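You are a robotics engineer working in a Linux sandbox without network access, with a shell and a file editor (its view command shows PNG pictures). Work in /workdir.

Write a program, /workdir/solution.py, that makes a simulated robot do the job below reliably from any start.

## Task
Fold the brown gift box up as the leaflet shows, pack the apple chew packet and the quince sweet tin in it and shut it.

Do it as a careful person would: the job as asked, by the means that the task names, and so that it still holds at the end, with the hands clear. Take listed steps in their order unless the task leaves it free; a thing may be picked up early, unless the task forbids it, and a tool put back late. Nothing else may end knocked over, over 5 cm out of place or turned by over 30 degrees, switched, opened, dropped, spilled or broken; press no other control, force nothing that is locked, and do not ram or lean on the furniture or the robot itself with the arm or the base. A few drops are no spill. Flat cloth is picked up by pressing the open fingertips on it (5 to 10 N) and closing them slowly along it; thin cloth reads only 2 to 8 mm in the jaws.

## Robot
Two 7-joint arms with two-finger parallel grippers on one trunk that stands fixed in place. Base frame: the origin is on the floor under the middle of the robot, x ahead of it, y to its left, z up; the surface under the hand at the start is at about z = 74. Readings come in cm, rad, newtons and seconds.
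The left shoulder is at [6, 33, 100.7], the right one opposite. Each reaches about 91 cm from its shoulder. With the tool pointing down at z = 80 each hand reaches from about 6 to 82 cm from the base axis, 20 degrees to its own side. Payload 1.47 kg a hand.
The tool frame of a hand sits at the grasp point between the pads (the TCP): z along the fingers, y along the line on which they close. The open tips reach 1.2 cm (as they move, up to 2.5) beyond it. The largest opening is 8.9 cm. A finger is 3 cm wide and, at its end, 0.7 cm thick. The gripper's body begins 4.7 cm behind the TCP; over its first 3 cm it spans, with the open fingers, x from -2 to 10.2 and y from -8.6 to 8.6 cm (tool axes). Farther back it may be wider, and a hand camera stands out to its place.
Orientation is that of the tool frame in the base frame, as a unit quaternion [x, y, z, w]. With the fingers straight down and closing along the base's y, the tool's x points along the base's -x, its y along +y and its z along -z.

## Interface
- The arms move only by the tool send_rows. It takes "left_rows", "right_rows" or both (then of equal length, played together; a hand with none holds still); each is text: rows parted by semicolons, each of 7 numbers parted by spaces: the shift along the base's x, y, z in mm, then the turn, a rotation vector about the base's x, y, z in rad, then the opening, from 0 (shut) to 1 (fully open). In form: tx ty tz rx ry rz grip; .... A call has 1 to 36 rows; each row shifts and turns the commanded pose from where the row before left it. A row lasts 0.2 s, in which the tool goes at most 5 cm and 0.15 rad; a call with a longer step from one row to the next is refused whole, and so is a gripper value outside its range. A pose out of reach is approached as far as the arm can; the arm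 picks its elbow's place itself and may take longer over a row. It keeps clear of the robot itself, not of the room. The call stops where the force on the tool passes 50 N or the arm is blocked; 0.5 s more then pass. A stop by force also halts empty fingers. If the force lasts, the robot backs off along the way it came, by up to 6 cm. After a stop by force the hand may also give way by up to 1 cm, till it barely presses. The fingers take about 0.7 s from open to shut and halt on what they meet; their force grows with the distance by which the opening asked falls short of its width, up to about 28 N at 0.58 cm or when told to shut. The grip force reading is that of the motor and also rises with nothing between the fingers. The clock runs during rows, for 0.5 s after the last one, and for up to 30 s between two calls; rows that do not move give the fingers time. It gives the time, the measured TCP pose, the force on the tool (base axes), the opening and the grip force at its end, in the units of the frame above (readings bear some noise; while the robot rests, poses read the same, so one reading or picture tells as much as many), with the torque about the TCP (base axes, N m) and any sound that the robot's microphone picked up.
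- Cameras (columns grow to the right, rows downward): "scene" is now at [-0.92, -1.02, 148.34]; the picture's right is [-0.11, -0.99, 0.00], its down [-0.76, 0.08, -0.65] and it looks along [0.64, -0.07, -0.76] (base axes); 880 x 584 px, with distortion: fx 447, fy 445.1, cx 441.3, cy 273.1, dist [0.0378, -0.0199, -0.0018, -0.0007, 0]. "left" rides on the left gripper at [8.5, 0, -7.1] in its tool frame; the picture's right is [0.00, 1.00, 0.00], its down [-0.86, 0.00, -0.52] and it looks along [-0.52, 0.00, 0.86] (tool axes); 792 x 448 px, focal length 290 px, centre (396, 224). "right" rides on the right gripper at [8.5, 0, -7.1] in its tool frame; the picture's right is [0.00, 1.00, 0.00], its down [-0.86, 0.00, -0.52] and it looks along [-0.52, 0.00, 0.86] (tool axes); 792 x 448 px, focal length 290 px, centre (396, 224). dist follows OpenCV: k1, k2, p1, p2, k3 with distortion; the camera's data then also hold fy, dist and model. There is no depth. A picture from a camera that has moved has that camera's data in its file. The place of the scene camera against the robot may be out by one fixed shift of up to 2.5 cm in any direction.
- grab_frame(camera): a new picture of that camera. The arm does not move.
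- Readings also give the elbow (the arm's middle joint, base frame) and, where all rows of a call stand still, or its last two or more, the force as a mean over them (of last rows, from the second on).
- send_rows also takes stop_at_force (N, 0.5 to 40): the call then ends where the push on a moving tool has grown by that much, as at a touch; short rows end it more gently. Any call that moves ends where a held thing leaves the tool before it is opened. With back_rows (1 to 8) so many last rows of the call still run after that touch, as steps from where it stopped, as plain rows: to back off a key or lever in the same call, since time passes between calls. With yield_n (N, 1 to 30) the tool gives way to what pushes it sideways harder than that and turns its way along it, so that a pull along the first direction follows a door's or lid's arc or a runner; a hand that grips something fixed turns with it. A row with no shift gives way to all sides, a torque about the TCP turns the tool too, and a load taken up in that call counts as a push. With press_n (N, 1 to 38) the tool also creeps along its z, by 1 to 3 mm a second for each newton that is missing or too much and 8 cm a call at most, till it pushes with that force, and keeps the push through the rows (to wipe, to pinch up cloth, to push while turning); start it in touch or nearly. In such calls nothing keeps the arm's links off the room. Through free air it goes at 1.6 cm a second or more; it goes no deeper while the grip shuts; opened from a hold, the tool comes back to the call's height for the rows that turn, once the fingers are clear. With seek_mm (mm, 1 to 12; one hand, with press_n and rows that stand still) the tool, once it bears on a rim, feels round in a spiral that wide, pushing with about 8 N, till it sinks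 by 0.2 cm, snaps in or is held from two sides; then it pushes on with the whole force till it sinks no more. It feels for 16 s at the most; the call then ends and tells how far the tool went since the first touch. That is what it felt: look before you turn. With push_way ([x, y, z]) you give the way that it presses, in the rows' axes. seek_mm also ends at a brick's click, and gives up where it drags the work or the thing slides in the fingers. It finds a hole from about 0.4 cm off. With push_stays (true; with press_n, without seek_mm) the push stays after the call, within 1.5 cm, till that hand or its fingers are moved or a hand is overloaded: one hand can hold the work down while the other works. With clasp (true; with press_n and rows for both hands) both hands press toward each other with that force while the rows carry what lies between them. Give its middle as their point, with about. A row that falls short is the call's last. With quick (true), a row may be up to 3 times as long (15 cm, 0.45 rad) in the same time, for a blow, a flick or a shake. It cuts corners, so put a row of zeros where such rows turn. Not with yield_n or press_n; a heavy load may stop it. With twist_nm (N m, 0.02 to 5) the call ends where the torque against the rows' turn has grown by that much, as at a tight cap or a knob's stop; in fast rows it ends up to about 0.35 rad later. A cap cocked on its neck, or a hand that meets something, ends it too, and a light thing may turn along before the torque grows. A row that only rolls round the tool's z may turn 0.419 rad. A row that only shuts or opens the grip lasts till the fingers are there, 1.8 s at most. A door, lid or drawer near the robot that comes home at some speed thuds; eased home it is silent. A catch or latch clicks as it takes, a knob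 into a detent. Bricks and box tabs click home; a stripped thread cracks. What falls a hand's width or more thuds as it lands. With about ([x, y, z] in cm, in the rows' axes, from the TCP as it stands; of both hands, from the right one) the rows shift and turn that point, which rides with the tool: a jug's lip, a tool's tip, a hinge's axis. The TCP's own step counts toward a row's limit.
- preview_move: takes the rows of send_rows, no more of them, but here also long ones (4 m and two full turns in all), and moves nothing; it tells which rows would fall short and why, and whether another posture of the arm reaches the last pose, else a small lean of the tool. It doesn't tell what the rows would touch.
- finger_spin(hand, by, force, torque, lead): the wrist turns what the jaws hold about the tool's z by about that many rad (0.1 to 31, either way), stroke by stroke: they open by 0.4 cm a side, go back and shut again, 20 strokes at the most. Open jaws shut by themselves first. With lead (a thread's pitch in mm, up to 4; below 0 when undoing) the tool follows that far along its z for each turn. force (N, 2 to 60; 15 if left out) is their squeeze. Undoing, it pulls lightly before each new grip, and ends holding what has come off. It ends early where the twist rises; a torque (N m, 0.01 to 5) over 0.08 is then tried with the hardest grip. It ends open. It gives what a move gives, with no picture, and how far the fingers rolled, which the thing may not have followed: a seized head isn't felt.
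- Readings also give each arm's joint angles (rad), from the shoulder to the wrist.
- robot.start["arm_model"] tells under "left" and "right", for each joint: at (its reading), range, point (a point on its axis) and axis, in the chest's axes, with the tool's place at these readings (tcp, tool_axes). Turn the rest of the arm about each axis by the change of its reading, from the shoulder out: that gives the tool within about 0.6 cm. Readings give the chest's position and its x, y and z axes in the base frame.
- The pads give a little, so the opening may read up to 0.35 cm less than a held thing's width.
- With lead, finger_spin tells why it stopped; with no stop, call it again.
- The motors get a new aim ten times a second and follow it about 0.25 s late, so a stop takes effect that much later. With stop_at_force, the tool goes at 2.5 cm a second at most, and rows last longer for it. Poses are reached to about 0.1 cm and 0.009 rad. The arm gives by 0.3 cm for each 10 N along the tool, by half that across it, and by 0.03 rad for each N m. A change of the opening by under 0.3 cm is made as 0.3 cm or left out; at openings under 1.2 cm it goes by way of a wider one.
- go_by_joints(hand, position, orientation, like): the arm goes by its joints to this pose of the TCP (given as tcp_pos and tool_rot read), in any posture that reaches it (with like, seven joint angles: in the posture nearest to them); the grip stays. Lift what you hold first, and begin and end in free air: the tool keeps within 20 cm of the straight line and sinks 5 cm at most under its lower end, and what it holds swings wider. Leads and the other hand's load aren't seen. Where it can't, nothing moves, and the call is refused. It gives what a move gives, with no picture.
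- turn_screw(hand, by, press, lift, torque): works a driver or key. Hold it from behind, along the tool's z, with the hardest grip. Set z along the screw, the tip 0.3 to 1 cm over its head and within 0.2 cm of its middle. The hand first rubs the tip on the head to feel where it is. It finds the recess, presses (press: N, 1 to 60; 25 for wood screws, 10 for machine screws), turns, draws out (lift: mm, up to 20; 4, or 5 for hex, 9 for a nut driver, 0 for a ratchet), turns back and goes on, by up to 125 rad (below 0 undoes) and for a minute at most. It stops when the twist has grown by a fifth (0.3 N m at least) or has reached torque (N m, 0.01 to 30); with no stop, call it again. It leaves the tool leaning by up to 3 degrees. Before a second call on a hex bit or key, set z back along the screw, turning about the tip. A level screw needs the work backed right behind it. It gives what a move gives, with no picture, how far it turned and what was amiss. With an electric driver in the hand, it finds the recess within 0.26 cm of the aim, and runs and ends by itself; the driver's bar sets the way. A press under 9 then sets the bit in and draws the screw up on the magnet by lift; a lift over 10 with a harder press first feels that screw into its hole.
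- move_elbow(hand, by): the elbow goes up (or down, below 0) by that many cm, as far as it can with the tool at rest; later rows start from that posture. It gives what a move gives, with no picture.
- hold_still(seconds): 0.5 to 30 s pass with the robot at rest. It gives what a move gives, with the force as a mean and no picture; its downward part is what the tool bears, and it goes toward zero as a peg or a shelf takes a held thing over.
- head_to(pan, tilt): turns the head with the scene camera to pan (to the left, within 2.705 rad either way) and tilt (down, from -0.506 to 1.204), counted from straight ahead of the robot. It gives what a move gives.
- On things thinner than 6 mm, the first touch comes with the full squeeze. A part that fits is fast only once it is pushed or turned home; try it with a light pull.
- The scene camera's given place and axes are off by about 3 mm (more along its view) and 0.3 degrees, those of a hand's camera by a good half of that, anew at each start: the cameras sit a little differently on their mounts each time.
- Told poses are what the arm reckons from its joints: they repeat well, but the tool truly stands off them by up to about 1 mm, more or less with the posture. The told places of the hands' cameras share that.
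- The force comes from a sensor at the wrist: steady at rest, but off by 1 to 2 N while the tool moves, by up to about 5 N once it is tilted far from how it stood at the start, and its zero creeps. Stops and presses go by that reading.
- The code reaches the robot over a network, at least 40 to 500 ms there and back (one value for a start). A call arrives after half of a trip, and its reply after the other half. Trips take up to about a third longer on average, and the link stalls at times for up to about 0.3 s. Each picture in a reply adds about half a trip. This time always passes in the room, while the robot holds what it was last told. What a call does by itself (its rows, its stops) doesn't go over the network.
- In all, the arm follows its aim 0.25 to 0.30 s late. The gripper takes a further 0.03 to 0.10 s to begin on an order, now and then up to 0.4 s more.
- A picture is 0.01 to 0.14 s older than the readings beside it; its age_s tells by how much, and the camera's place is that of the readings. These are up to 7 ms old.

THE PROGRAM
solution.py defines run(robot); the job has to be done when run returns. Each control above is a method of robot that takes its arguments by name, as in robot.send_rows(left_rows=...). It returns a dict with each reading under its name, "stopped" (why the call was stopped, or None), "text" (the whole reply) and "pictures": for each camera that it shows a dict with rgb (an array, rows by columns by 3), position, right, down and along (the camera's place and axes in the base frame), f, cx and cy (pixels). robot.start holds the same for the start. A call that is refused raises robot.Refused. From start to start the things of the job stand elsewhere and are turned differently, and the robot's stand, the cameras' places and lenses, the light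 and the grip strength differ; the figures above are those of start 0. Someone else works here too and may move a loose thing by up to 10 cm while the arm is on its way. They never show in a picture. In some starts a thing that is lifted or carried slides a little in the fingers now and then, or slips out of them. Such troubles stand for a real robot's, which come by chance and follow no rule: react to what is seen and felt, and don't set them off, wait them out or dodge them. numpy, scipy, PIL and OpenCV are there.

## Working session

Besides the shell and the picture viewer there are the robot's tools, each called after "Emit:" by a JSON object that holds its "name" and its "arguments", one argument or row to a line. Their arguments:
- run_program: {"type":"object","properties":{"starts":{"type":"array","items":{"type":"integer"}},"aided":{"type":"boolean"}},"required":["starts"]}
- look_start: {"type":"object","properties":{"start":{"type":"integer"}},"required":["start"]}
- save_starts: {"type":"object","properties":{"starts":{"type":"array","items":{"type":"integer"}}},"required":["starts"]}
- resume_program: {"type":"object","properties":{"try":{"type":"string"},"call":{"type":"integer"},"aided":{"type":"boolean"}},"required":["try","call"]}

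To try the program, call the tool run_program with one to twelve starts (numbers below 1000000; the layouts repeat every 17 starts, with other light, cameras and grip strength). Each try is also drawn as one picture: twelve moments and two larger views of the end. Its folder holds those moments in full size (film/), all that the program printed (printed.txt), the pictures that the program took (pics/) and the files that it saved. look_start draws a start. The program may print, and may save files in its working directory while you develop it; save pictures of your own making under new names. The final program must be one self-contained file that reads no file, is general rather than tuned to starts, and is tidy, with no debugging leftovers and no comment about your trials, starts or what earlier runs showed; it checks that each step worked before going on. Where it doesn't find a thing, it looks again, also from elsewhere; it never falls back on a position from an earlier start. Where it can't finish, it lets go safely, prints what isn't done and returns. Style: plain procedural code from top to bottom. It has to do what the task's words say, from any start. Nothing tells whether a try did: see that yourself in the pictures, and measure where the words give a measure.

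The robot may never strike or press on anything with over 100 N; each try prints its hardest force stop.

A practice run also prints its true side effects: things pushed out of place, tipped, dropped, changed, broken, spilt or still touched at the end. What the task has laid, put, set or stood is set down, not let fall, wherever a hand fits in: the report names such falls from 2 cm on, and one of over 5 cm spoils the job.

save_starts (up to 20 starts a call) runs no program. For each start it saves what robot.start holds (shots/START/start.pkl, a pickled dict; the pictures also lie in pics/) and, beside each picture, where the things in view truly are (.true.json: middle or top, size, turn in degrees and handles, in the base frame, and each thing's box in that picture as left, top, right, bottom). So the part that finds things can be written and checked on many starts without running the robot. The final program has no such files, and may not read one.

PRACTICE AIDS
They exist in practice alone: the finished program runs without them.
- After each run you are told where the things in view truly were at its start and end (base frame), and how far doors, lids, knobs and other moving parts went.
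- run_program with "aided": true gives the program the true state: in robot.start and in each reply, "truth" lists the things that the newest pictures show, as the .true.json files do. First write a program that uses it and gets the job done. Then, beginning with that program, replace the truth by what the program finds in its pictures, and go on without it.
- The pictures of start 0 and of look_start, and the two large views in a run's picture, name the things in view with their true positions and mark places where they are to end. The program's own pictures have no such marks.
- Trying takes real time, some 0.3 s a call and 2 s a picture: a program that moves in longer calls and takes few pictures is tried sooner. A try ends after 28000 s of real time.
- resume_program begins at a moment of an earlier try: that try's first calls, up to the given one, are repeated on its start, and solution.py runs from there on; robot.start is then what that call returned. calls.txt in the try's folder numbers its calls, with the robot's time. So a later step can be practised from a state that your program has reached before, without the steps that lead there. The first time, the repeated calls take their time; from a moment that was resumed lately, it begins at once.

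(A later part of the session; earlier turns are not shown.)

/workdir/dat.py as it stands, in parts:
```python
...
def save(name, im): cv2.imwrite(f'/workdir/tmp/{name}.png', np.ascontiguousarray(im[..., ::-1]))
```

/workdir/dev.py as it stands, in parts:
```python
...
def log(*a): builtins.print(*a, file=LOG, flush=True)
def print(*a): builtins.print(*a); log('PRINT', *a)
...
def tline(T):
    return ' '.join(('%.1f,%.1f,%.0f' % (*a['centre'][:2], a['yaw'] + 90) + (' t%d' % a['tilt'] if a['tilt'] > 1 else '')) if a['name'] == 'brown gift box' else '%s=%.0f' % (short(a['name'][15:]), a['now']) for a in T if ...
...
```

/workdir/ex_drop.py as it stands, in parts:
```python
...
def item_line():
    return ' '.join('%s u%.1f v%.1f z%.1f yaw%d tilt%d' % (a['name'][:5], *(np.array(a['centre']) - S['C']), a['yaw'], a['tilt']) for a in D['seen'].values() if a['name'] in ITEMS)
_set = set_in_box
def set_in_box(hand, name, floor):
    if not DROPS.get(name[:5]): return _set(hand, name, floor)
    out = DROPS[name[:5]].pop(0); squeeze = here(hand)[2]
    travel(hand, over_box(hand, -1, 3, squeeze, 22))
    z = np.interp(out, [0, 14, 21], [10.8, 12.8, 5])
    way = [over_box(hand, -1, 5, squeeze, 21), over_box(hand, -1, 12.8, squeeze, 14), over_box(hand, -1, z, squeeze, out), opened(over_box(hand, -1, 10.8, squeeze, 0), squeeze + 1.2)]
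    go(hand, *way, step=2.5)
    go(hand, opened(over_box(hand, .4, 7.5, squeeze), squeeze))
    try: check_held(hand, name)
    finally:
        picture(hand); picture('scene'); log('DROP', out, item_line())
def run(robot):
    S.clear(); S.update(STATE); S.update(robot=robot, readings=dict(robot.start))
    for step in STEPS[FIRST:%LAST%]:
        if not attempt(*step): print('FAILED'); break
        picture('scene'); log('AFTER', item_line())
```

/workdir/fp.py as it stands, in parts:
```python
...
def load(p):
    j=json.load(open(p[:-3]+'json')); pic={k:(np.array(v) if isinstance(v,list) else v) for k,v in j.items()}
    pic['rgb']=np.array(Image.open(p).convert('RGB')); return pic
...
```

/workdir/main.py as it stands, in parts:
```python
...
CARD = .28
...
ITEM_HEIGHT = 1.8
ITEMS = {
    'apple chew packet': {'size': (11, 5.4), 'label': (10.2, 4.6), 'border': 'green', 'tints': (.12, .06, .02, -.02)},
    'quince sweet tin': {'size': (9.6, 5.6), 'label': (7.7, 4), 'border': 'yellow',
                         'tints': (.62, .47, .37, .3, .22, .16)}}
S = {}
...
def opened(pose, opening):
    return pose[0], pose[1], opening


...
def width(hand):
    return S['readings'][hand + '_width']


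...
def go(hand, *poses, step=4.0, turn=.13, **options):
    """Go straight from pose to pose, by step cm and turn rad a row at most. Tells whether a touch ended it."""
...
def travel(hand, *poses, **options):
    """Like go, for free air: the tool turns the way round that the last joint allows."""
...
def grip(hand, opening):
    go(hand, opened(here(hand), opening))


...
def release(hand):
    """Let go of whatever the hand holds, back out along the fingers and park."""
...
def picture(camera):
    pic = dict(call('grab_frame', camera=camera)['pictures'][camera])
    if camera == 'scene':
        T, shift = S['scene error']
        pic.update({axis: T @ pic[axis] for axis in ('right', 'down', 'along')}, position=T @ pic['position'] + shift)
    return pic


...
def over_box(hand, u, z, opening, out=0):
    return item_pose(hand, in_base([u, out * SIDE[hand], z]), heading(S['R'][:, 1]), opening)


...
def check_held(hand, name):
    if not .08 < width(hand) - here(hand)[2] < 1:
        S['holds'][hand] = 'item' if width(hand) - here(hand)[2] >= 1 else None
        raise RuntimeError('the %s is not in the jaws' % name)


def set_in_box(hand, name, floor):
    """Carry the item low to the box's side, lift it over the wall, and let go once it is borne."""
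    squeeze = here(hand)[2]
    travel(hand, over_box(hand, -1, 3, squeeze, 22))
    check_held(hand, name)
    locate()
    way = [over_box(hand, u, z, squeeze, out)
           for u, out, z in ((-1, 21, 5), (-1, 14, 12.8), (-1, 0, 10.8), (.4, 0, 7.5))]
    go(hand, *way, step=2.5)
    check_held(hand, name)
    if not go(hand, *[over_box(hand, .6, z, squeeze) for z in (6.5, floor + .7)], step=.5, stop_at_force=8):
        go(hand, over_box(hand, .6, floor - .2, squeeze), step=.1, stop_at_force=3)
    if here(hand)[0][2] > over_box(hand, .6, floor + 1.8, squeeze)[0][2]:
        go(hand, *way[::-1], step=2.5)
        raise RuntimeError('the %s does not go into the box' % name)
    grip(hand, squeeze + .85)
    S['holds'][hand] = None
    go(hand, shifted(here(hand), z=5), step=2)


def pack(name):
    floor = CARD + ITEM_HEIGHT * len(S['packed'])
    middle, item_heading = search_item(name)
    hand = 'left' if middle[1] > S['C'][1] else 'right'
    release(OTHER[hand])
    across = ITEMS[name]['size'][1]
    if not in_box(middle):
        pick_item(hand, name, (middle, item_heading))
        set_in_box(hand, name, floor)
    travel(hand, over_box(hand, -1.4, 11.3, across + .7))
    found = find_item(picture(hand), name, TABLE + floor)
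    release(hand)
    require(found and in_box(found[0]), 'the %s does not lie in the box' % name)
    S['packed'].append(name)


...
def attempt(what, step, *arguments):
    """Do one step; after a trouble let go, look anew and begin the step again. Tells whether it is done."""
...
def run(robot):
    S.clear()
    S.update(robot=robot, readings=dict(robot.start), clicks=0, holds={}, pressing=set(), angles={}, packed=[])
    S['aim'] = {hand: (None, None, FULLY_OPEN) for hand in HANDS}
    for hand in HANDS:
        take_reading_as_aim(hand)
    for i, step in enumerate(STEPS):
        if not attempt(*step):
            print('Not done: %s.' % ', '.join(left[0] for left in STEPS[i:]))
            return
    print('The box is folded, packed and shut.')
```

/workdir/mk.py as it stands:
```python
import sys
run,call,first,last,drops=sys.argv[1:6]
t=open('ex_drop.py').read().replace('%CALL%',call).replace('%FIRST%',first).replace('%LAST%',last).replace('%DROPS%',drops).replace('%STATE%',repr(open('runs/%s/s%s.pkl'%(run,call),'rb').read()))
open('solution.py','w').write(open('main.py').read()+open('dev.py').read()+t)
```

View /workdir/v.png

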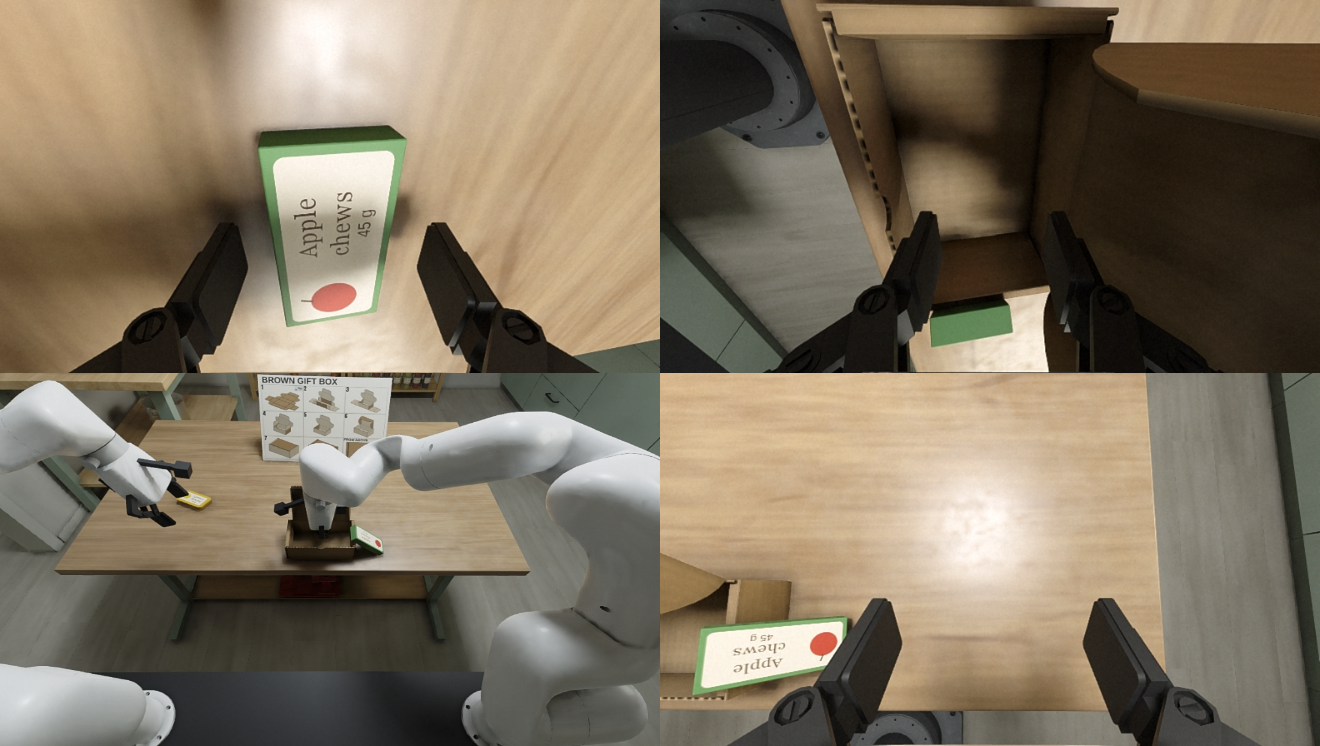

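```bash
cd /workdir && python - <<'E'
s=open('main.py').read()
def rep(old,new):
    global s
    assert s.count(old)==1,old
    s=s.replace(old,new)
rep("""    go(hand, *way, step=2.5)
    check_held(hand, name)
""","""    S['lifted over'][name] = hand
    go(hand, *way, step=2.5)
    check_held(hand, name)
""")
rep("""def pack(name):
    floor = CARD + ITEM_HEIGHT * len(S['packed'])
""",'''def clear_rim(hand, name):
    """An item that has slipped out over a side wall may lean on it: feel for its upper end and lay it on the table."""
    squeeze = ITEMS[name]['size'][1] - .15
    travel(hand, over_box(hand, -1, 12, 8.4, 17))
    go(hand, *[over_box(hand, -1, 6.3, 8.4, out) for out in (17, 8.7)], step=1, stop_at_force=8)
    go(hand, *[over_box(hand, -1, 6.3, squeeze + .75, 8.7)] * 3)
    grip(hand, squeeze)
    S['holds'][hand] = 'item' if width(hand) > squeeze + .08 else None
    go(hand, *[over_box(hand, -1, 12.5, squeeze, out) for out in (9.5, 26)], step=2.5)
    release(hand)


def pack(name):
    if name in S['lifted over']:
        clear_rim(S['lifted over'][name], name)
    floor = CARD + ITEM_HEIGHT * len(S['packed'])
''')
rep("""angles={}, packed=[])
""","""angles={}, packed=[])
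    S['lifted over'] = {}
""")
open('main.py','w').write(s)
t=open('ex_drop.py').read()
t=t.replace("    go(hand, *way, step=2.5)\n","    S['lifted over'][name] = hand\n    go(hand, *way, step=2.5)\n").replace("readings=dict(robot.start))","readings=dict(robot.start)); S['lifted over'] = {}")
t=t.replace("        if not attempt(*step): print('FAILED'); break","        if not (attempt(*step) or DROPS.get(step[2][:5]) is not None and attempt(*step)): print('FAILED'); break")
t+='''
_rim = clear_rim
def clear_rim(hand, name):
    _rim(hand, name); picture('scene'); log('RIM', item_line())
_search = search_item
def search_item(name):
    try: return _search(name)
    except RuntimeError: DROPS[name[:5]] = None; raise
'''
open('ex_drop.py','w').write(t)
E
python mk.py 031_start206 252 12 14 "{'apple':[12,10,8.5,7],'quinc':[12,10,8.5,7]}"
```

```text
(no output)
```

Emit:
{"name": "resume_program", "arguments": {
  "try": "031_start206",
  "call": 252,
  "aided": true
}}

```text
start 206: the program ran to its end; ended at 1463 s after 462 calls; force stops 0; side effects: gift tin on the floor; picture: runs/034_start206/film.png
truly, at the start (base frame, cm): brown gift box middle [58.3, 7.7, 74.1], turned -71.0 degrees; apple chew packet middle [73.6, -29.5, 74.9], turned 94.0 degrees; brown gift box inside top [58.7, 7.8, 74.3], turned -71.0 degrees; quince sweet tin middle [74.1, 39.3, 74.9], turned -118.0 degrees
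truly, at the end (base frame, cm): brown gift box middle [55.4, -1.7, 74.1], turned -89.0 degrees; apple chew packet middle [55.8, -1.7, 75.2], turned 90.0 degrees; brown gift box inside top [55.8, -1.7, 74.3], turned -89.0 degrees; quince sweet tin middle [30.6, 20.5, 0.9], turned -100.0 degrees; brown gift box right lid wing middle [60.8, -9.0, 86.0], turned to 97.1 degrees (shut 90.0, open 0.0); brown gift box right wall top middle [55.5, -10.2, 80.3], turned to 86.5 degrees (shut 90.0, open 0.0); brown gift box right front ear middle [52.5, -10.3, 77.0], turned to 89.5 degrees (shut 90.0, open 0.0); brown gift box right outer wall middle [55.5, -10.6, 77.2], turned to 89.5 degrees (shut 90.0, open 0.0); brown gift box left lid wing middle [60.5, 5.7, 86.0], turned to 98.8 degrees (shut 90.0, open 0.0); brown gift box right inner wall middle [55.5, -9.9, 77.3], turned to 92.8 degrees (shut 90.0, open 0.0); brown gift box left wall top middle [55.2, 6.8, 80.3], turned to 87.9 degrees (shut 90.0, open 0.0); brown gift box right back ear middle [58.6, -10.2, 77.1], turned to 89.5 degrees (shut 90.0, open 0.0); brown gift box left outer wall middle [55.2, 7.1, 77.2], turned to 89.5 degrees (shut 90.0, open 0.0); brown gift box left inner wall middle [55.2, 6.4, 77.3], turned to 91.5 degrees (shut 90.0, open 0.0); brown gift box tuck flap middle [62.8, -1.6, 92.0], turned to 62.8 degrees (shut 90.0, open 0.0); brown gift box lid middle [62.7, -1.6, 85.1], turned to -21.1 degrees (shut 90.0, open 0.0)
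truly, parts that move: brown gift box right lid wing turns from 90 (shut) to 0 (open) degrees: 97.6 at the start, 97.1 to 97.8 on the way, 97.1 at the end; brown gift box left lid wing turns from 90 (shut) to 0 (open) degrees: 98.8 at the start, 98.4 to 100.2 on the way, 98.8 at the end; brown gift box right wall top turns from 90 (shut) to 0 (open) degrees: 88.2 at the start, 86.5 to 88.2 on the way, 86.5 at the end; brown gift box left wall top turns from 90 (shut) to 0 (open) degrees: 89.6 at the start, 87.9 to 90 on the way, 87.9 at the end; brown gift box right outer wall turns from 90 (shut) to 0 (open) degrees: 89.5 at the start, 89.5 to 89.8 on the way, 89.5 at the end; brown gift box left outer wall turns from 90 (shut) to 0 (open) degrees: 89.5 at the start, 89.5 to 89.9 on the way, 89.5 at the end; brown gift box right inner wall turns from 90 (shut) to 0 (open) degrees: 91.1 at the start, 91.1 to 92.8 on the way, 92.8 at the end; brown gift box left inner wall turns from 90 (shut) to 0 (open) degrees: 89.8 at the start, 89.8 to 91.5 on the way, 91.5 at the end
While packing the apple chew packet: the apple chew packet is not in the jaws.
While packing the apple chew packet: the apple chew packet is not in the jaws.
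While packing the apple chew packet: the apple chew packet is not in the jaws.
While packing the apple chew packet: the apple chew packet is not to be found.
While packing the quince sweet tin: the quince sweet tin is not in the jaws.
While packing the quince sweet tin: the quince sweet tin is not to be found.
While packing the quince sweet tin: the quince sweet tin is not to be found.
While packing the quince sweet tin: the quince sweet tin is not to be found.
While packing the quince sweet tin: the quince sweet tin is not to be found.
FAILED
```

```bash
cd /workdir && grep -E "^(DROP|RIM|PRINT|AFTER|STOP|HEARD|REACH)|clear_rim" runs/034_start206/log.txt | sed -E 's/ q\[[^]]*\]//; s/ [a-zP]+=-?[0-9]+//g' | cut -c1-150 | head -50
```

```text
DROP 12 apple u0.4 v-12.7 z4.2 yaw90 tilt40 quinc u19.9 v39.5 z0.9 yaw-118 tilt0
PRINT While packing the apple chew packet: the apple chew packet is not in the jaws.
. 21 602s travel<clear_rim<clear_rim<pack r p[ 52.8 -17.2  88.1] F[ 0.  0. -0.] w8.45 g0 | 54.5,0.0,0
. 22 608s clear_rim<clear_rim<pack r p[52.8 -8.7 82.3] F[0. 0. 0.] w8.45 g0 | 54.7,1.6,-3
. 23 610s clear_rim<clear_rim<pack r p[52.7 -8.7 83. ] F[0. 0. 0.] w6.04 g0 | 54.7,1.6,-3
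. 24 611s grip<clear_rim<clear_rim<pack r p[52.7 -8.7 83. ] F[0. 0. 0.] w5.44 g4 | 54.7,1.6,-3
. 25 614s clear_rim<clear_rim<pack r p[ 52.4 -26.   89.3] F[ 0. -0. -0.] w5.40 g4 | 54.7,1.6,-3
. 26 617s release<clear_rim<clear_rim<pack r p[ 52.5 -26.1  86.8] F[ 0.  0. -0.] w5.44 g4 | 54.7,1.6,-3
STOP 26 release<clear_rim<clear_rim<pack stopped in row 11 (right hand): the force on the tool changed by as mu
. 27 618s grip<release<clear_rim<clear_rim<pack r p[ 52.5 -26.1  86.8] F[0. 0. 0.] w6.28 g0 | 54.7,1.6,-3
. 28 619s release<clear_rim<clear_rim<pack r p[ 51.  -26.   94.7] F[ 0.  0. -0.] w6.28 g0 | 54.7,1.6,-3
. 29 621s travel<park<release<clear_rim<clear_rim r p[ 48. -30.  98.] F[1. 0. 0.] w6.28 g0 | 54.7,1.6,-3
. 30 621s go_by_joints<park<release<clear_rim<clea r p[ 48. -30.  98.] F[0. 0. 0.] w6.28 g0 | 54.7,1.6,-3
RIM apple u1.1 v-23.0 z0.9 yaw87 tilt0 quinc u19.9 v39.4 z0.9 yaw-118 tilt0
DROP 10 apple u-1.0 v-9.9 z4.5 yaw87 tilt44 quinc u19.9 v39.4 z0.9 yaw-118 tilt0
PRINT While packing the apple chew packet: the apple chew packet is not in the jaws.
. 61 674s travel<clear_rim<clear_rim<pack r p[ 52.6 -15.   88.1] F[0. 0. 0.] w8.36 g0 | 54.8,2.0,-3
. 62 680s clear_rim<clear_rim<pack r p[53.  -6.4 82.4] F[0. 0. 2.] w8.40 g1 | 55.1,2.9,-4
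. 63 682s clear_rim<clear_rim<pack r p[52.8 -6.4 83. ] F[0. 0. 0.] w6.00 g0 | 55.9,3.1,-2
. 64 683s grip<clear_rim<clear_rim<pack r p[52.9 -6.3 83.1] F[ 1. -0.  1.] w5.47 g5 | 55.9,3.1,-2
. 65 685s clear_rim<clear_rim<pack r p[ 52.1 -23.6  89.3] F[ 0.  0. -0.] w5.44 g3 | 55.9,3.1,-2
. 66 688s release<clear_rim<clear_rim<pack r p[ 52.2 -23.6  87. ] F[-0.  0. -0.] w5.40 g3 | 55.9,3.1,-2
STOP 66 release<clear_rim<clear_rim<pack stopped in row 11 (right hand): the force on the tool changed by as mu
. 67 689s grip<release<clear_rim<clear_rim<pack r p[ 52.2 -23.6  87. ] F[0. 0. 0.] w6.19 g0 | 55.9,3.1,-2
. 68 690s release<clear_rim<clear_rim<pack r p[ 50.7 -23.5  94.9] F[0. 0. 0.] w6.19 g0 | 55.9,3.1,-2
. 69 692s travel<park<release<clear_rim<clear_rim r p[ 47.9 -30.   98. ] F[0. 0. 0.] w6.19 g0 | 55.9,3.1,-2
. 70 693s go_by_joints<park<release<clear_rim<clea r p[ 48.  -29.9  98. ] F[0. 0. 0.] w6.19 g0 | 55.9,3.1,-2
RIM apple u-0.1 v-21.5 z0.9 yaw91 tilt0 quinc u19.5 v37.2 z0.9 yaw-118 tilt0
DROP 8.5 apple u-1.5 v-10.1 z4.8 yaw88 tilt51 quinc u19.5 v37.2 z0.9 yaw-118 tilt0
PRINT While packing the apple chew packet: the apple chew packet is not in the jaws.
. 110 762s travel<clear_rim<clear_rim<pack r p[ 52.9 -17.   88. ] F[ 0. -0. -0.] w8.45 g0 | 54.2,-0.1,-1
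. 111 768s clear_rim<clear_rim<pack r p[52.7 -8.7 82.4] F[ 0. -1.  2.] w8.47 g1 | 54.5,0.8,-3
. 112 769s clear_rim<clear_rim<pack r p[52.6 -8.7 83. ] F[0. 0. 0.] w5.96 g0 | 55.3,1.1,-1
. 113 770s grip<clear_rim<clear_rim<pack r p[52.6 -8.7 83.1] F[0. 0. 0.] w5.64 g8 | 55.3,1.1,-1
. 114 772s clear_rim<clear_rim<pack r p[ 52.5 -11.3  89.3] F[0. 0. 0.] w5.28 g0 | 55.3,1.1,-1
STOP 114 clear_rim<clear_rim<pack stopped in row 4 (right hand): the held thing left the tool; the comma
. 115 774s clear_rim<clear_rim<pack r p[ 52.6 -26.1  89.4] F[0. 0. 0.] w5.28 g0 | 55.3,1.1,-1
. 116 781s release<clear_rim<clear_rim<pack r p[ 52.7 -26.   78.6] F[1. 0. 0.] w5.28 g0 | 55.3,1.1,-1
. 117 784s release<clear_rim<clear_rim<pack r p[ 52.7 -26.   76.8] F[0. 0. 1.] w5.28 g0 | 55.3,1.1,-1
STOP 117 release<clear_rim<clear_rim<pack stopped in row 7 (right hand): the force on the tool changed by as muc
. 118 785s grip<release<clear_rim<clear_rim<pack r p[ 52.7 -26.   76.8] F[ 0. -0.  0.] w6.08 g0 | 55.3,1.1,-1
. 119 786s release<clear_rim<clear_rim<pack r p[ 51.3 -26.   84.6] F[ 0. -0.  0.] w6.08 g0 | 55.3,1.1,-1
. 120 787s travel<park<release<clear_rim<clear_rim r p[ 47.9 -29.9  98. ] F[1. 0. 0.] w6.08 g0 | 55.3,1.1,-1
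. 121 788s go_by_joints<park<release<clear_rim<clea r p[ 48. -30.  98.] F[1. 0. 0.] w6.08 g0 | 55.3,1.1,-1
RIM apple u-1.3 v-12.0 z4.2 yaw85 tilt38 quinc u20.1 v39.3 z0.9 yaw-118 tilt0
PRINT While packing the apple chew packet: the apple chew packet is not to be found.
. 168 884s travel<clear_rim<clear_rim<pack r p[ 54.  -15.9  88.1] F[ 1. -1.  1.] w8.40 g0 | 55.3,1.1,-1
. 169 890s clear_rim<clear_rim<pack r p[53.7 -7.6 82.3] F[ 0. -0.  0.] w8.40 g0 | 55.7,2.5,-5
. 170 891s clear_rim<clear_rim<pack r p[53.6 -7.6 83. ] F[ 1. -0.  0.] w6.00 g0 | 55.8,2.6,-5
. 171 892s grip<clear_rim<clear_rim<pack r p[53.6 -7.6 83. ] F[1. 0. 0.] w5.28 g0 | 55.8,2.6,-5
```

```bash
cd /workdir && awk '/STEP packing the quince/{f=1} f' runs/034_start206/log.txt | grep -vE "^ITEM.*None|park|^LOC" | sed -E 's/ q\[[^]]*\]//; s/ [a-zP]+=-?[0-9]+//g' | cut -c1-150 | sed -n 8,36p; grep -E "^(DROP|RIM|AFTER)" runs/034_start206/log.txt | sed -n 7,12p
```

```text
. 220 981s travel<search_item<search_item<pack l p[57.4 33.  93.2] F[ 0.  1. -0.] w8.83 g0 | 54.1,-0.5,-2
ITEM d50 quinc (array([73.93, 39.5 , 74.  ]), 63) ([74.1, 39.3, 74.9], -118.0)
. 222 986s travel<pick_item<pack l p[73.9 39.5 86. ] F[ 0.  0. -0.] w8.45 g0 | 54.1,-0.5,-2
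ITEM d51 quinc (array([74.15, 39.41, 74.  ]), 62) ([74.1, 39.3, 74.9], -118.0)
. 224 987s pick_item<pack l p[73.8 39.6 83.8] F[ 0.  0. -1.] w8.45 g0 | 54.1,-0.5,-2
. 225 990s pick_item<pack l p[73.8 39.6 76.8] F[0. 0. 0.] w8.45 g0 | 54.1,-0.5,-2
ITEM d52 quinc (array([74.22, 39.58, 74.  ]), 63) ([74.1, 39.3, 74.9], -118.0)
. 227 992s pick_item<pack l p[73.8 39.6 76.8] F[ 0.  0. -0.] w6.24 g0 | 54.1,-0.5,-2
. 228 993s grip<pick_item<pack l p[73.8 39.6 76.8] F[-0.  1. -0.] w5.71 g18 | 54.1,-0.5,-2
. 229 994s pick_item<pack l p[73.8 39.6 79.8] F[ 0.  0. -1.] w5.71 g18 | 54.1,-0.5,-2
. 230 996s travel<set_in_box<pack l p[52.6 22.  79.8] F[ 0.  0. -1.] w5.71 g18 | 54.1,-0.5,-2
. 231 999s set_in_box<pack l p[52.7  0.1 87.7] F[ 1.  0. -0.] w6.65 g0 | 54.1,-0.5,-2
HEARD 231 thud
. 232 1000s set_in_box<pack l p[54.   0.  84.3] F[0. 0. 0.] w5.44 g0 | 54.1,-0.5,-2
DROP 12 apple u0.7 v-0.6 z1.2 yaw88 tilt0 quinc u-23.4 v20.5 z-73.1 yaw-100 tilt180
PRINT While packing the quince sweet tin: the quince sweet tin is not in the jaws.
. 235 1002s release<clear_hands l p[52.6  0.1 92.2] F[ 0.  1. -0.] w5.44 g0 | 54.1,-0.5,-2
. 239 1010s travel<clear_rim<clear_rim<pack l p[53.4 16.5 88. ] F[ 0.  1. -0.] w8.45 g0 | 54.1,-0.5,-2
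. 240 1016s clear_rim<clear_rim<pack l p[53.   8.2 82.4] F[1. 1. 1.] w8.47 g0 | 54.4,-1.9,2
. 241 1018s clear_rim<clear_rim<pack l p[52.9  8.2 83. ] F[ 0.  0. -0.] w6.17 g0 | 54.8,-2.2,1
. 242 1018s grip<clear_rim<clear_rim<pack l p[52.9  8.2 83. ] F[ 0.  0. -0.] w5.44 g0 | 54.8,-2.2,1
. 243 1021s clear_rim<clear_rim<pack l p[53.6 25.5 89.3] F[0. 1. 0.] w5.44 g0 | 54.8,-2.2,1
. 244 1022s release<clear_rim<clear_rim<pack l p[52.3 25.5 97.2] F[ 0.  0. -0.] w5.44 g0 | 54.8,-2.2,1
RIM apple u1.5 v-1.7 z1.2 yaw90 tilt0 quinc u-23.3 v21.0 z-73.1 yaw-100 tilt180
. 248 1029s travel<search_item<search_item<pack l p[57.5 33.  93.4] F[0. 0. 0.] w8.83 g0 | 54.8,-2.2,1
. 250 1030s release<search_item<search_item<pack l p[52.6 33.  99.7] F[0. 0. 0.] w8.83 g0 | 54.8,-2.2,1
. 253 1039s travel<search_item<search_item<pack r p[ 57.4 -33.   93.2] F[ 0. -0.  1.] w8.88 g0 | 54.8,-2.2,1
. 255 1040s release<search_item<search_item<pack r p[ 52.7 -33.   99.6] F[ 1. -0.  1.] w8.88 g0 | 54.8,-2.2,1
. 258 1049s travel<search_item<search_item<pack l p[47.4  6.  97.3] F[ 0.  0. -0.] w8.83 g0 | 54.8,-2.2,1
RIM apple u-2.5 v-13.3 z0.9 yaw85 tilt0 quinc u19.0 v38.2 z0.9 yaw-118 tilt0
AFTER apple u0.7 v-0.2 z1.2 yaw85 tilt0 quinc u18.4 v36.6 z0.9 yaw-118 tilt0
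DROP 12 apple u0.7 v-0.6 z1.2 yaw88 tilt0 quinc u-23.4 v20.5 z-73.1 yaw-100 tilt180
RIM apple u1.5 v-1.7 z1.2 yaw90 tilt0 quinc u-23.3 v21.0 z-73.1 yaw-100 tilt180
RIM apple u1.3 v-0.4 z1.2 yaw88 tilt0 quinc u-24.0 v22.7 z-73.1 yaw-100 tilt180
RIM apple u1.5 v-0.3 z1.2 yaw87 tilt0 quinc u-23.4 v20.5 z-73.1 yaw-100 tilt180
```

```bash
cd /workdir && python - <<'E'
s=open('main.py').read()
def rep(old,new):
    global s
    assert s.count(old)==1,old
    s=s.replace(old,new)
rep("""    travel(hand, over_box(hand, -1, 3, squeeze, 22))
""","""    travel(hand, over_box(hand, 1, 3, squeeze, 22))
""")
rep("""           for u, out, z in ((-1, 21, 5), (-1, 14, 12.8), (-1, 0, 10.8), (.4, 0, 7.5))]""",
"""           for u, out, z in ((1, 22, 3), (.5, 17.5, 7.8), (-2, 11.5, 7.8), (-2, 3.5, 7.8), (.4, 0, 7.5))]""")
rep("""    go(hand, *way, step=2.5)
    check_held""","""    go(hand, *way[1:], step=2.5)
    check_held""")
rep("""    travel(hand, over_box(hand, -1, 12, 8.4, 17))
    go(hand, *[over_box(hand, -1, 6.3, 8.4, out) for out in (17, 8.7)], step=1, stop_at_force=8)
    go(hand, *[over_box(hand, -1, 6.3, squeeze + .75, 8.7)] * 3)
""","""    travel(hand, over_box(hand, -2, 12, 8.4, 17))
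    go(hand, *[over_box(hand, -2, 6.3, 8.4, out) for out in (17, 8.7)], step=1, stop_at_force=8)
    go(hand, *[over_box(hand, -2, 6.3, squeeze + .75, 8.7)] * 3)
""")
rep("""    go(hand, *[over_box(hand, -1, 12.5, squeeze, out) for out in (9.5, 26)], step=2.5)
""","""    go(hand, over_box(hand, -2, 12.5, squeeze, 9.5), over_box(hand, 2, 12.5, squeeze, 26), step=2.5)
""")
open('main.py','w').write(s)
t=open('ex_drop.py').read()
a=t.index("    travel(hand, over_box(hand, -1, 3"); b=t.index("    S['lifted over'][name] = hand")
t=t[:a]+"""    travel(hand, over_box(hand, 1, 3, squeeze, 22))
    keys = [(.5, 17.5, 7.8), (-2, 11.5, 7.8), (-2, 3.5, 7.8), (.4, 0, 7.5)]
    P = lambda k, o: over_box(hand, k[0], k[2], o, k[1])
    way = [P(k, squeeze) for k in keys if k[1] > out] + [P((np.interp(out, [3.5, 11.5, 17.5], [-2, -2, .5]), out, 7.8), squeeze)] + [opened(P(k, squeeze), squeeze + 1.2) for k in keys if k[1] < out]
"""+t[b:]
t=t.replace("picture(hand); picture('scene'); log('DROP'","picture('scene'); log('DROP'")
t=t.replace("if not (attempt(*step) or DROPS.get(step[2][:5]) is not None and attempt(*step)):","if not any(attempt(*step) for _ in range(3) if DROPS.get(step[2][:5]) is not None):")
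t=t.replace("    except RuntimeError: DROPS[name[:5]] = None; raise","    except RuntimeError:\n        D['miss'] = D.get('miss', 0) + 1\n        if D['miss'] > 3: raise SystemExit\n        raise")
t=t.replace("for a in D['seen'].values() if a['name'] in ITEMS)","for a in D['seen'].values() if a['name'] in ITEMS) + ' box ' + tline([D['seen']['brown gift box']])")
open('ex_drop.py','w').write(t)
E
python mk.py 031_start206 252 12 14 "{'apple':[14,11,9,7,5],'quinc':[14,12,10,8.5,7,5]}"
```

```text
(no output)
```

Emit:
{"name": "resume_program", "arguments": {
  "try": "031_start206",
  "call": 252,
  "aided": true
}}

```text
start 206: the program ran to its end; ended at 1284 s after 369 calls; force stops 0; side effects: none; picture: runs/035_start206/film.png
truly, at the start (base frame, cm): brown gift box middle [58.3, 7.7, 74.1], turned -71.0 degrees; apple chew packet middle [73.6, -29.5, 74.9], turned 94.0 degrees; brown gift box inside top [58.7, 7.8, 74.3], turned -71.0 degrees; quince sweet tin middle [74.1, 39.3, 74.9], turned -118.0 degrees
truly, at the end (base frame, cm): brown gift box middle [54.8, -0.1, 74.1], turned -89.0 degrees; apple chew packet middle [61.0, -24.6, 79.5], turned 95.0 degrees; brown gift box inside top [55.2, -0.1, 74.3], turned -89.0 degrees; quince sweet tin middle [74.1, 39.3, 74.9], turned -118.0 degrees; brown gift box left wall top middle [54.6, 8.4, 80.3], turned to 89.5 degrees (shut 90.0, open 0.0); brown gift box left lid wing middle [59.8, 7.4, 86.0], turned to 98.6 degrees (shut 90.0, open 0.0); brown gift box left outer wall middle [54.6, 8.8, 77.2], turned to 89.5 degrees (shut 90.0, open 0.0); brown gift box right lid wing middle [60.1, -7.4, 86.0], turned to 97.4 degrees (shut 90.0, open 0.0); brown gift box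 left inner wall middle [54.6, 8.1, 77.3], turned to 89.8 degrees (shut 90.0, open 0.0); brown gift box right wall top middle [55.0, -8.6, 80.3], turned to 86.9 degrees (shut 90.0, open 0.0); brown gift box right front ear middle [51.9, -8.7, 77.1], turned to 89.5 degrees (shut 90.0, open 0.0); brown gift box right outer wall middle [55.0, -8.9, 77.2], turned to 89.5 degrees (shut 90.0, open 0.0); brown gift box right inner wall middle [54.9, -8.2, 77.3], turned to 92.4 degrees (shut 90.0, open 0.0); brown gift box right back ear middle [58.0, -8.5, 77.1], turned to 89.5 degrees (shut 90.0, open 0.0); brown gift box tuck flap middle [62.2, 0.1, 92.1], turned to 60.5 degrees (shut 90.0, open 0.0); brown gift box front wall middle [49.4, -0.2, 77.2], turned to 90.0 degrees (shut 90.0, open 0.0)
truly, parts that move: brown gift box right lid wing turns from 90 (shut) to 0 (open) degrees: 97.6 at the start, 97.4 to 97.6 on the way, 97.4 at the end; brown gift box left lid wing turns from 90 (shut) to 0 (open) degrees: 98.8 at the start, 98.6 to 98.8 on the way, 98.6 at the end; brown gift box right wall top turns from 90 (shut) to 0 (open) degrees: 88.2 at the start, 86.9 to 88.2 on the way, 86.9 at the end; brown gift box left wall top turns from 90 (shut) to 0 (open) degrees: 89.6 at the start, 89.5 to 89.6 on the way, 89.5 at the end; brown gift box right outer wall turns from 90 (shut) to 0 (open) degrees: 89.5 at the start, 89.5 to 89.6 on the way, 89.5 at the end; brown gift box left outer wall turns from 90 (shut) to 0 (open) degrees: 89.5 at the start, 89.5 to 89.5 on the way, 89.5 at the end; brown gift box right inner wall turns from 90 (shut) to 0 (open) degrees: 91.1 at the start, 91.1 to 92.4 on the way, 92.4 at the end; brown gift box left inner wall turns from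 90 (shut) to 0 (open) degrees: 89.8 at the start, 89.8 to 89.8 on the way, 89.8 at the end
While packing the apple chew packet: the apple chew packet is not in the jaws.
While packing the apple chew packet: the apple chew packet is not in the jaws.
While packing the apple chew packet: the apple chew packet is not in the jaws.
While packing the apple chew packet: the apple chew packet is not in the jaws.
While packing the apple chew packet: the apple chew packet is not in the jaws.
While packing the apple chew packet: the apple chew packet is not to be found.
While packing the apple chew packet: the apple chew packet is not to be found.
While packing the apple chew packet: the apple chew packet is not to be found.
```

```bash
cd /workdir && grep -E "^(DROP|RIM|AFTER|REACH)|PRINT.*(found|go into|lie|moved|way)|grip<clear_rim" runs/035_start206/log.txt | sed -E 's/ q\[[^]]*\]//; s/ [a-zP]+=-?[0-9]+//g; s/quinc u[12][0-9].{0,4}v[34].{0,22}tilt0//' | cut -c1-150 | head -50
```

```text
DROP 14 apple u-1.2 v-13.6 z4.0 yaw89 tilt36  box 54.4,-0.1,-1
. 23 610s grip<clear_rim<clear_rim<pack r p[51.7 -8.8 83.1] F[ 0. -0.  0.] w5.28 g0 | 54.6,0.0,0
RIM apple u-1.9 v-14.5 z0.9 yaw89 tilt0  box 54.6,0.0,0
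DROP 11 apple u-2.2 v-11.1 z4.9 yaw90 tilt52  box 54.6,0.0,0
. 60 675s grip<clear_rim<clear_rim<pack r p[51.8 -8.8 83.1] F[ 0. -0.  1.] w5.69 g9 | 54.7,0.1,0
RIM apple u1.7 v-29.8 z0.9 yaw90 tilt0  box 54.7,0.1,0
DROP 9 apple u-2.1 v-10.3 z5.3 yaw90 tilt64  box 54.8,0.2,0
. 90 734s grip<clear_rim<clear_rim<pack r p[52.1 -8.4 83. ] F[0. 1. 1.] w5.35 g3 | 55.0,0.3,0
RIM apple u2.1 v-28.5 z0.9 yaw90 tilt0  box 55.0,0.3,0
DROP 7 apple u-1.6 v-6.1 z5.3 yaw91 tilt54  box 55.0,0.3,1
. 120 790s grip<clear_rim<clear_rim<pack r p[52.3 -8.4 83.1] F[0. 1. 1.] w5.69 g9 | 55.0,0.3,0
RIM apple u2.1 v-22.2 z0.9 yaw90 tilt0  box 54.9,-0.7,5
DROP 5 apple u-1.7 v-4.7 z4.2 yaw94 tilt35  box 54.9,-0.7,5
. 150 846s grip<clear_rim<clear_rim<pack r p[53.1 -9.7 83.1] F[ 0. -0.  0.] w5.52 g6 | 55.0,-0.7,5
RIM apple u6.3 v-23.9 z5.5 yaw95 tilt90  box 54.9,-2.9,13
PRINT While packing the apple chew packet: the apple chew packet is not to be found.
. 215 976s grip<clear_rim<clear_rim<pack r p[51.6 -8.7 83. ] F[1. 0. 0.] w5.24 g0 | 54.6,0.0,0
RIM apple u7.0 v-24.6 z5.5 yaw95 tilt90  box 54.6,0.0,0
PRINT While packing the apple chew packet: the apple chew packet is not to be found.
. 269 1085s grip<clear_rim<clear_rim<pack r p[51.9 -8.7 83. ] F[ 0. -0.  0.] w5.28 g0 | 54.7,-0.1,1
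RIM apple u6.8 v-24.6 z5.5 yaw95 tilt90  box 54.7,-0.1,1
PRINT While packing the apple chew packet: the apple chew packet is not to be found.
. 323 1194s grip<clear_rim<clear_rim<pack r p[52.  -8.8 83. ] F[0. 0. 0.] w5.28 g0 | 54.8,-0.1,1
RIM apple u6.7 v-24.6 z5.5 yaw95 tilt90  box 54.8,-0.1,1
```

```bash
cd /workdir && python - <<'E'
s=open('main.py').read()
def rep(old,new):
    global s
    assert s.count(old)==1,old
    s=s.replace(old,new)
rep("""    go(hand, over_box(hand, -2, 12.5, squeeze, 9.5), over_box(hand, 2, 12.5, squeeze, 26), step=2.5)
""","""    go(hand, *[over_box(hand, u, z, squeeze, out) for u, out, z in ((-2, 9.5, 14), (2, 19, 13), (3, 29, 6.5))], step=2)
""")
open('main.py','w').write(s)
E
python mk.py 031_start206 252 12 14 "{'apple':[5,5.5],'quinc':[13,11,9.5,8,6.5,5]}"
```

```text
(no output)
```

Emit:
{"name": "resume_program", "arguments": {
  "try": "031_start206",
  "call": 252,
  "aided": true
}}

```text
start 206: the program ran to its end; ended at 1385 s after 431 calls; force stops 0; side effects: gift tin was dropped, not set down; quince sweet tin was let fall 7 cm into its place; picture: runs/036_start206/film.png
truly, at the start (base frame, cm): brown gift box middle [58.3, 7.7, 74.1], turned -71.0 degrees; apple chew packet middle [73.6, -29.5, 74.9], turned 94.0 degrees; brown gift box inside top [58.7, 7.8, 74.3], turned -71.0 degrees; quince sweet tin middle [74.1, 39.3, 74.9], turned -118.0 degrees
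truly, at the end (base frame, cm): brown gift box middle [54.6, 0.0, 74.1], turned -91.0 degrees; apple chew packet middle [55.0, -0.1, 75.2], turned 88.0 degrees; brown gift box inside top [55.0, 0.0, 74.3], turned -91.0 degrees; quince sweet tin middle [54.0, 19.2, 74.9], turned 62.0 degrees; brown gift box right wall top middle [54.4, -8.5, 80.3], turned to 85.9 degrees (shut 90.0, open 0.0); brown gift box right lid wing middle [59.7, -7.5, 86.0], turned to 97.1 degrees (shut 90.0, open 0.0); brown gift box right front ear middle [51.4, -8.4, 77.1], turned to 89.5 degrees (shut 90.0, open 0.0); brown gift box right outer wall middle [54.4, -8.8, 77.2], turned to 89.6 degrees (shut 90.0, open 0.0); brown gift box right inner wall middle [54.4, -8.1, 77.3], turned to 93.4 degrees (shut 90.0, open 0.0); brown gift box left lid wing middle [60.1, 7.3, 86.0], turned to 98.7 degrees (shut 90.0, open 0.0); brown gift box left wall top middle [54.9, 8.5, 80.3], turned to 89.3 degrees (shut 90.0, open 0.0); brown gift box right back ear middle [57.4, -8.6, 77.1], turned to 89.5 degrees (shut 90.0, open 0.0); brown gift box left front ear middle [51.8, 8.6, 77.1], turned to 89.5 degrees (shut 90.0, open 0.0); brown gift box left outer wall middle [54.9, 8.9, 77.2], turned to 89.5 degrees (shut 90.0, open 0.0); brown gift box left inner wall middle [54.8, 8.2, 77.3], turned to 90.0 degrees (shut 90.0, open 0.0); brown gift box left back ear middle [57.9, 8.5, 77.1], turned to 89.5 degrees (shut 90.0, open 0.0)
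truly, parts that move: brown gift box right lid wing turns from 90 (shut) to 0 (open) degrees: 97.6 at the start, 97.1 to 97.6 on the way, 97.1 at the end; brown gift box left lid wing turns from 90 (shut) to 0 (open) degrees: 98.8 at the start, 98.5 to 99 on the way, 98.7 at the end; brown gift box right wall top turns from 90 (shut) to 0 (open) degrees: 88.2 at the start, 85.9 to 88.3 on the way, 85.9 at the end; brown gift box left wall top turns from 90 (shut) to 0 (open) degrees: 89.6 at the start, 89.3 to 89.6 on the way, 89.3 at the end; brown gift box right outer wall turns from 90 (shut) to 0 (open) degrees: 89.5 at the start, 89.5 to 90 on the way, 89.6 at the end; brown gift box left outer wall turns from 90 (shut) to 0 (open) degrees: 89.5 at the start, 89.5 to 89.5 on the way, 89.5 at the end; brown gift box right inner wall turns from 90 (shut) to 0 (open) degrees: 91.1 at the start, 91.1 to 93.4 on the way, 93.4 at the end; brown gift box left inner wall turns from 90 (shut) to 0 (open) degrees: 89.8 at the start, 89.8 to 90 on the way, 90 at the end
While packing the apple chew packet: the apple chew packet is not in the jaws.
While packing the apple chew packet: the apple chew packet is not in the jaws.
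While packing the apple chew packet: the apple chew packet is not in the jaws.
While packing the quince sweet tin: the quince sweet tin is not in the jaws.
While packing the quince sweet tin: the quince sweet tin is not in the jaws.
While packing the quince sweet tin: the quince sweet tin is not in the jaws.
While packing the quince sweet tin: the quince sweet tin is not to be found.
While packing the quince sweet tin: the quince sweet tin is not to be found.
While packing the quince sweet tin: the quince sweet tin is not to be found.
```

```bash
cd /workdir && cat > dd.sh <<'E'
grep -E "^(DROP|RIM|AFTER|REACH)|PRINT.*(found|go into|lie|moved|way|stopped)|grip<clear_rim" runs/$1/log.txt | sed -E 's/ q\[[^]]*\]//; s/ [a-zP]+=-?[0-9]+//g; s/quinc u[12][0-9].{0,4}v[34].{0,22}tilt0//; s/.*grip<clear_rim.* w/   w/' | cut -c1-150 | head -50
E
sh dd.sh 036_start206
```

```text
DROP 5 apple u-1.4 v-4.2 z4.4 yaw89 tilt38  box 54.4,-0.2,-1
   w5.52 g6 | 54.5,-0.2,-1
RIM apple u2.9 v-23.0 z0.9 yaw89 tilt0  box 54.8,-4.3,11
   w5.24 g0 | 54.3,-0.1,1
RIM apple u3.1 v-23.1 z0.9 yaw88 tilt0  box 54.3,-0.1,1
DROP 5.5 apple u-1.3 v-4.6 z4.5 yaw91 tilt40  box 54.3,-0.1,1
   w5.56 g6 | 54.4,0.0,1
RIM apple u3.6 v-24.4 z0.9 yaw92 tilt0  box 54.4,-0.4,2
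AFTER apple u0.7 v-0.3 z1.2 yaw92 tilt0  box 54.3,-0.3,2
DROP 13 apple u0.9 v-1.6 z1.2 yaw95 tilt0 quinc u-3.6 v10.4 z4.2 yaw-96 tilt46 box 54.6,-1.8,6
   w5.47 g0 | 54.3,0.1,0
RIM apple u0.7 v0.0 z1.2 yaw89 tilt0 quinc u-3.2 v14.4 z0.9 yaw-89 tilt0 box 54.3,0.1,0
DROP 11 apple u0.7 v0.0 z1.2 yaw89 tilt0 quinc u1.0 v22.1 z0.9 yaw-85 tilt0 box 54.3,0.1,0
   w5.44 g0 | 54.4,0.1,0
RIM apple u0.7 v-0.0 z1.2 yaw89 tilt0 quinc u0.9 v22.1 z0.9 yaw-85 tilt0 box 54.4,0.1,0
DROP 9.5 apple u0.7 v-0.0 z1.2 yaw89 tilt0 quinc u-0.1 v19.2 z0.9 yaw62 tilt180 box 54.4,0.1,0
   w5.44 g0 | 54.5,0.0,-1
RIM apple u0.8 v-0.2 z1.2 yaw89 tilt0 quinc u-0.1 v19.1 z0.9 yaw62 tilt180 box 54.5,0.0,-1
PRINT While packing the quince sweet tin: the quince sweet tin is not to be found.
   w5.47 g0 | 54.5,0.0,-1
RIM apple u0.7 v-0.2 z1.2 yaw89 tilt0 quinc u-0.2 v19.1 z0.9 yaw62 tilt180 box 54.5,0.0,-1
PRINT While packing the quince sweet tin: the quince sweet tin is not to be found.
   w5.47 g0 | 54.6,0.0,-1
RIM apple u0.8 v-0.2 z1.2 yaw88 tilt0 quinc u-0.2 v19.1 z0.9 yaw62 tilt180 box 54.6,0.0,-1
PRINT While packing the quince sweet tin: the quince sweet tin is not to be found.
   w5.47 g0 | 54.6,0.0,-1
RIM apple u0.7 v-0.2 z1.2 yaw88 tilt0 quinc u-0.3 v19.1 z0.9 yaw62 tilt180 box 54.6,0.0,-1
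```

```bash
cd /workdir && awk '/^RIM/{n++} n==1' runs/036_start206/log.txt | grep -vE "park" | sed -E 's/ q\[[^]]*\]//; s/ [a-zP]+=-?[0-9]+//g' | cut -c1-140 | sed -n 1,34p | grep -E "ITEM|pick_item|set_in|PRINT|STOP|LOC" ; grep -E "^ITEM" runs/036_start206/log.txt | tail -10 | cut -c1-60 | head -4; python - <<'E'
import pickle,cv2,numpy as np,re
from PIL import Image
ks=[int(re.search(r'd(\d+)',l).group(1)) for l in open('runs/036_start206/log.txt') if l.startswith('ITEM')][-10:]
ims=[]
for k in (ks[0],ks[2],ks[4],ks[8]):
    d=pickle.load(open('runs/036_start206/d%02d.pkl'%k,'rb')); (cam,p),=d['pics'].items(); im=cv2.imdecode(p['rgb'],1)
    ims.append(cv2.resize(im,(660,373)))
Image.fromarray(np.vstack([np.hstack(ims[:2]),np.hstack(ims[2:])])).save('v.png')
E
```

```text
ITEM d8 apple (array([ 57.05, -23.1 ,  74.  ]), 90) ([57.1, -23.1, 74.9], 89.0)
. 33 629s travel<pick_item<pack r p[ 56.9 -23.1  86.1] F[1. 0. 0.] w8.45 g0 | 54.8,-4.3,11
ITEM d9 apple (array([ 57.16, -22.87,  74.  ]), 88) ([57.1, -23.1, 74.9], 89.0)
. 35 630s pick_item<pack<<genexpr> r p[ 56.7 -22.8  83.8] F[0. 0. 0.] w8.45 g0 | 54.8,-4.3,11
. 36 634s pick_item<pack<<genexpr> r p[ 56.8 -22.8  76.7] F[ 0. -0.  0.] w8.45 g0 | 54.8,-4.3,11
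ITEM d10 apple (array([ 57.17, -23.03,  74.  ]), 89) ([57.1, -23.1, 74.9], 89.0)
. 38 635s pick_item<pack<<genexpr> r p[ 56.8 -22.8  76.8] F[ 0. -0.  0.] w6.04 g0 | 54.8,-4.3,11
. 39 636s grip<pick_item<pack r p[ 56.8 -22.8  76.8] F[ 0. -0.  0.] w5.52 g6 | 54.8,-4.3,11
. 40 637s pick_item<pack<<genexpr> r p[ 56.7 -22.9  79.8] F[-0.  0.  0.] w5.24 g0 | 54.8,-4.3,11
PRINT While packing the apple chew packet: the apple chew packet is not in the jaws.
STOP 41 release<clear_hands<<genexpr> stopped in row 1 (right hand): the held thing left the tool; the comma
LOC d11 search_box<bring_home<<genexpr> was 54.22,-0.13,-0.6 fit 53.42,2.65,4.9 q25 far q102 {} | 54.8,-4.3,11
LOC d12 approach<hold_side<bring_home<<genexpr> was 54.56,-4.47,11.6 fit 54.56,-4.33,11.8 q88 far q88 {} | 54.8,-4.3,11
ITEM d86 quinc None ([54.0, 19.2, 74.9], 62.0)
ITEM d87 quinc None ([54.0, 19.2, 74.9], 62.0)
ITEM d88 quinc None ([54.0, 19.2, 74.9], 62.0)
ITEM d89 quinc None ([54.0, 19.2, 74.9], 62.0)
```

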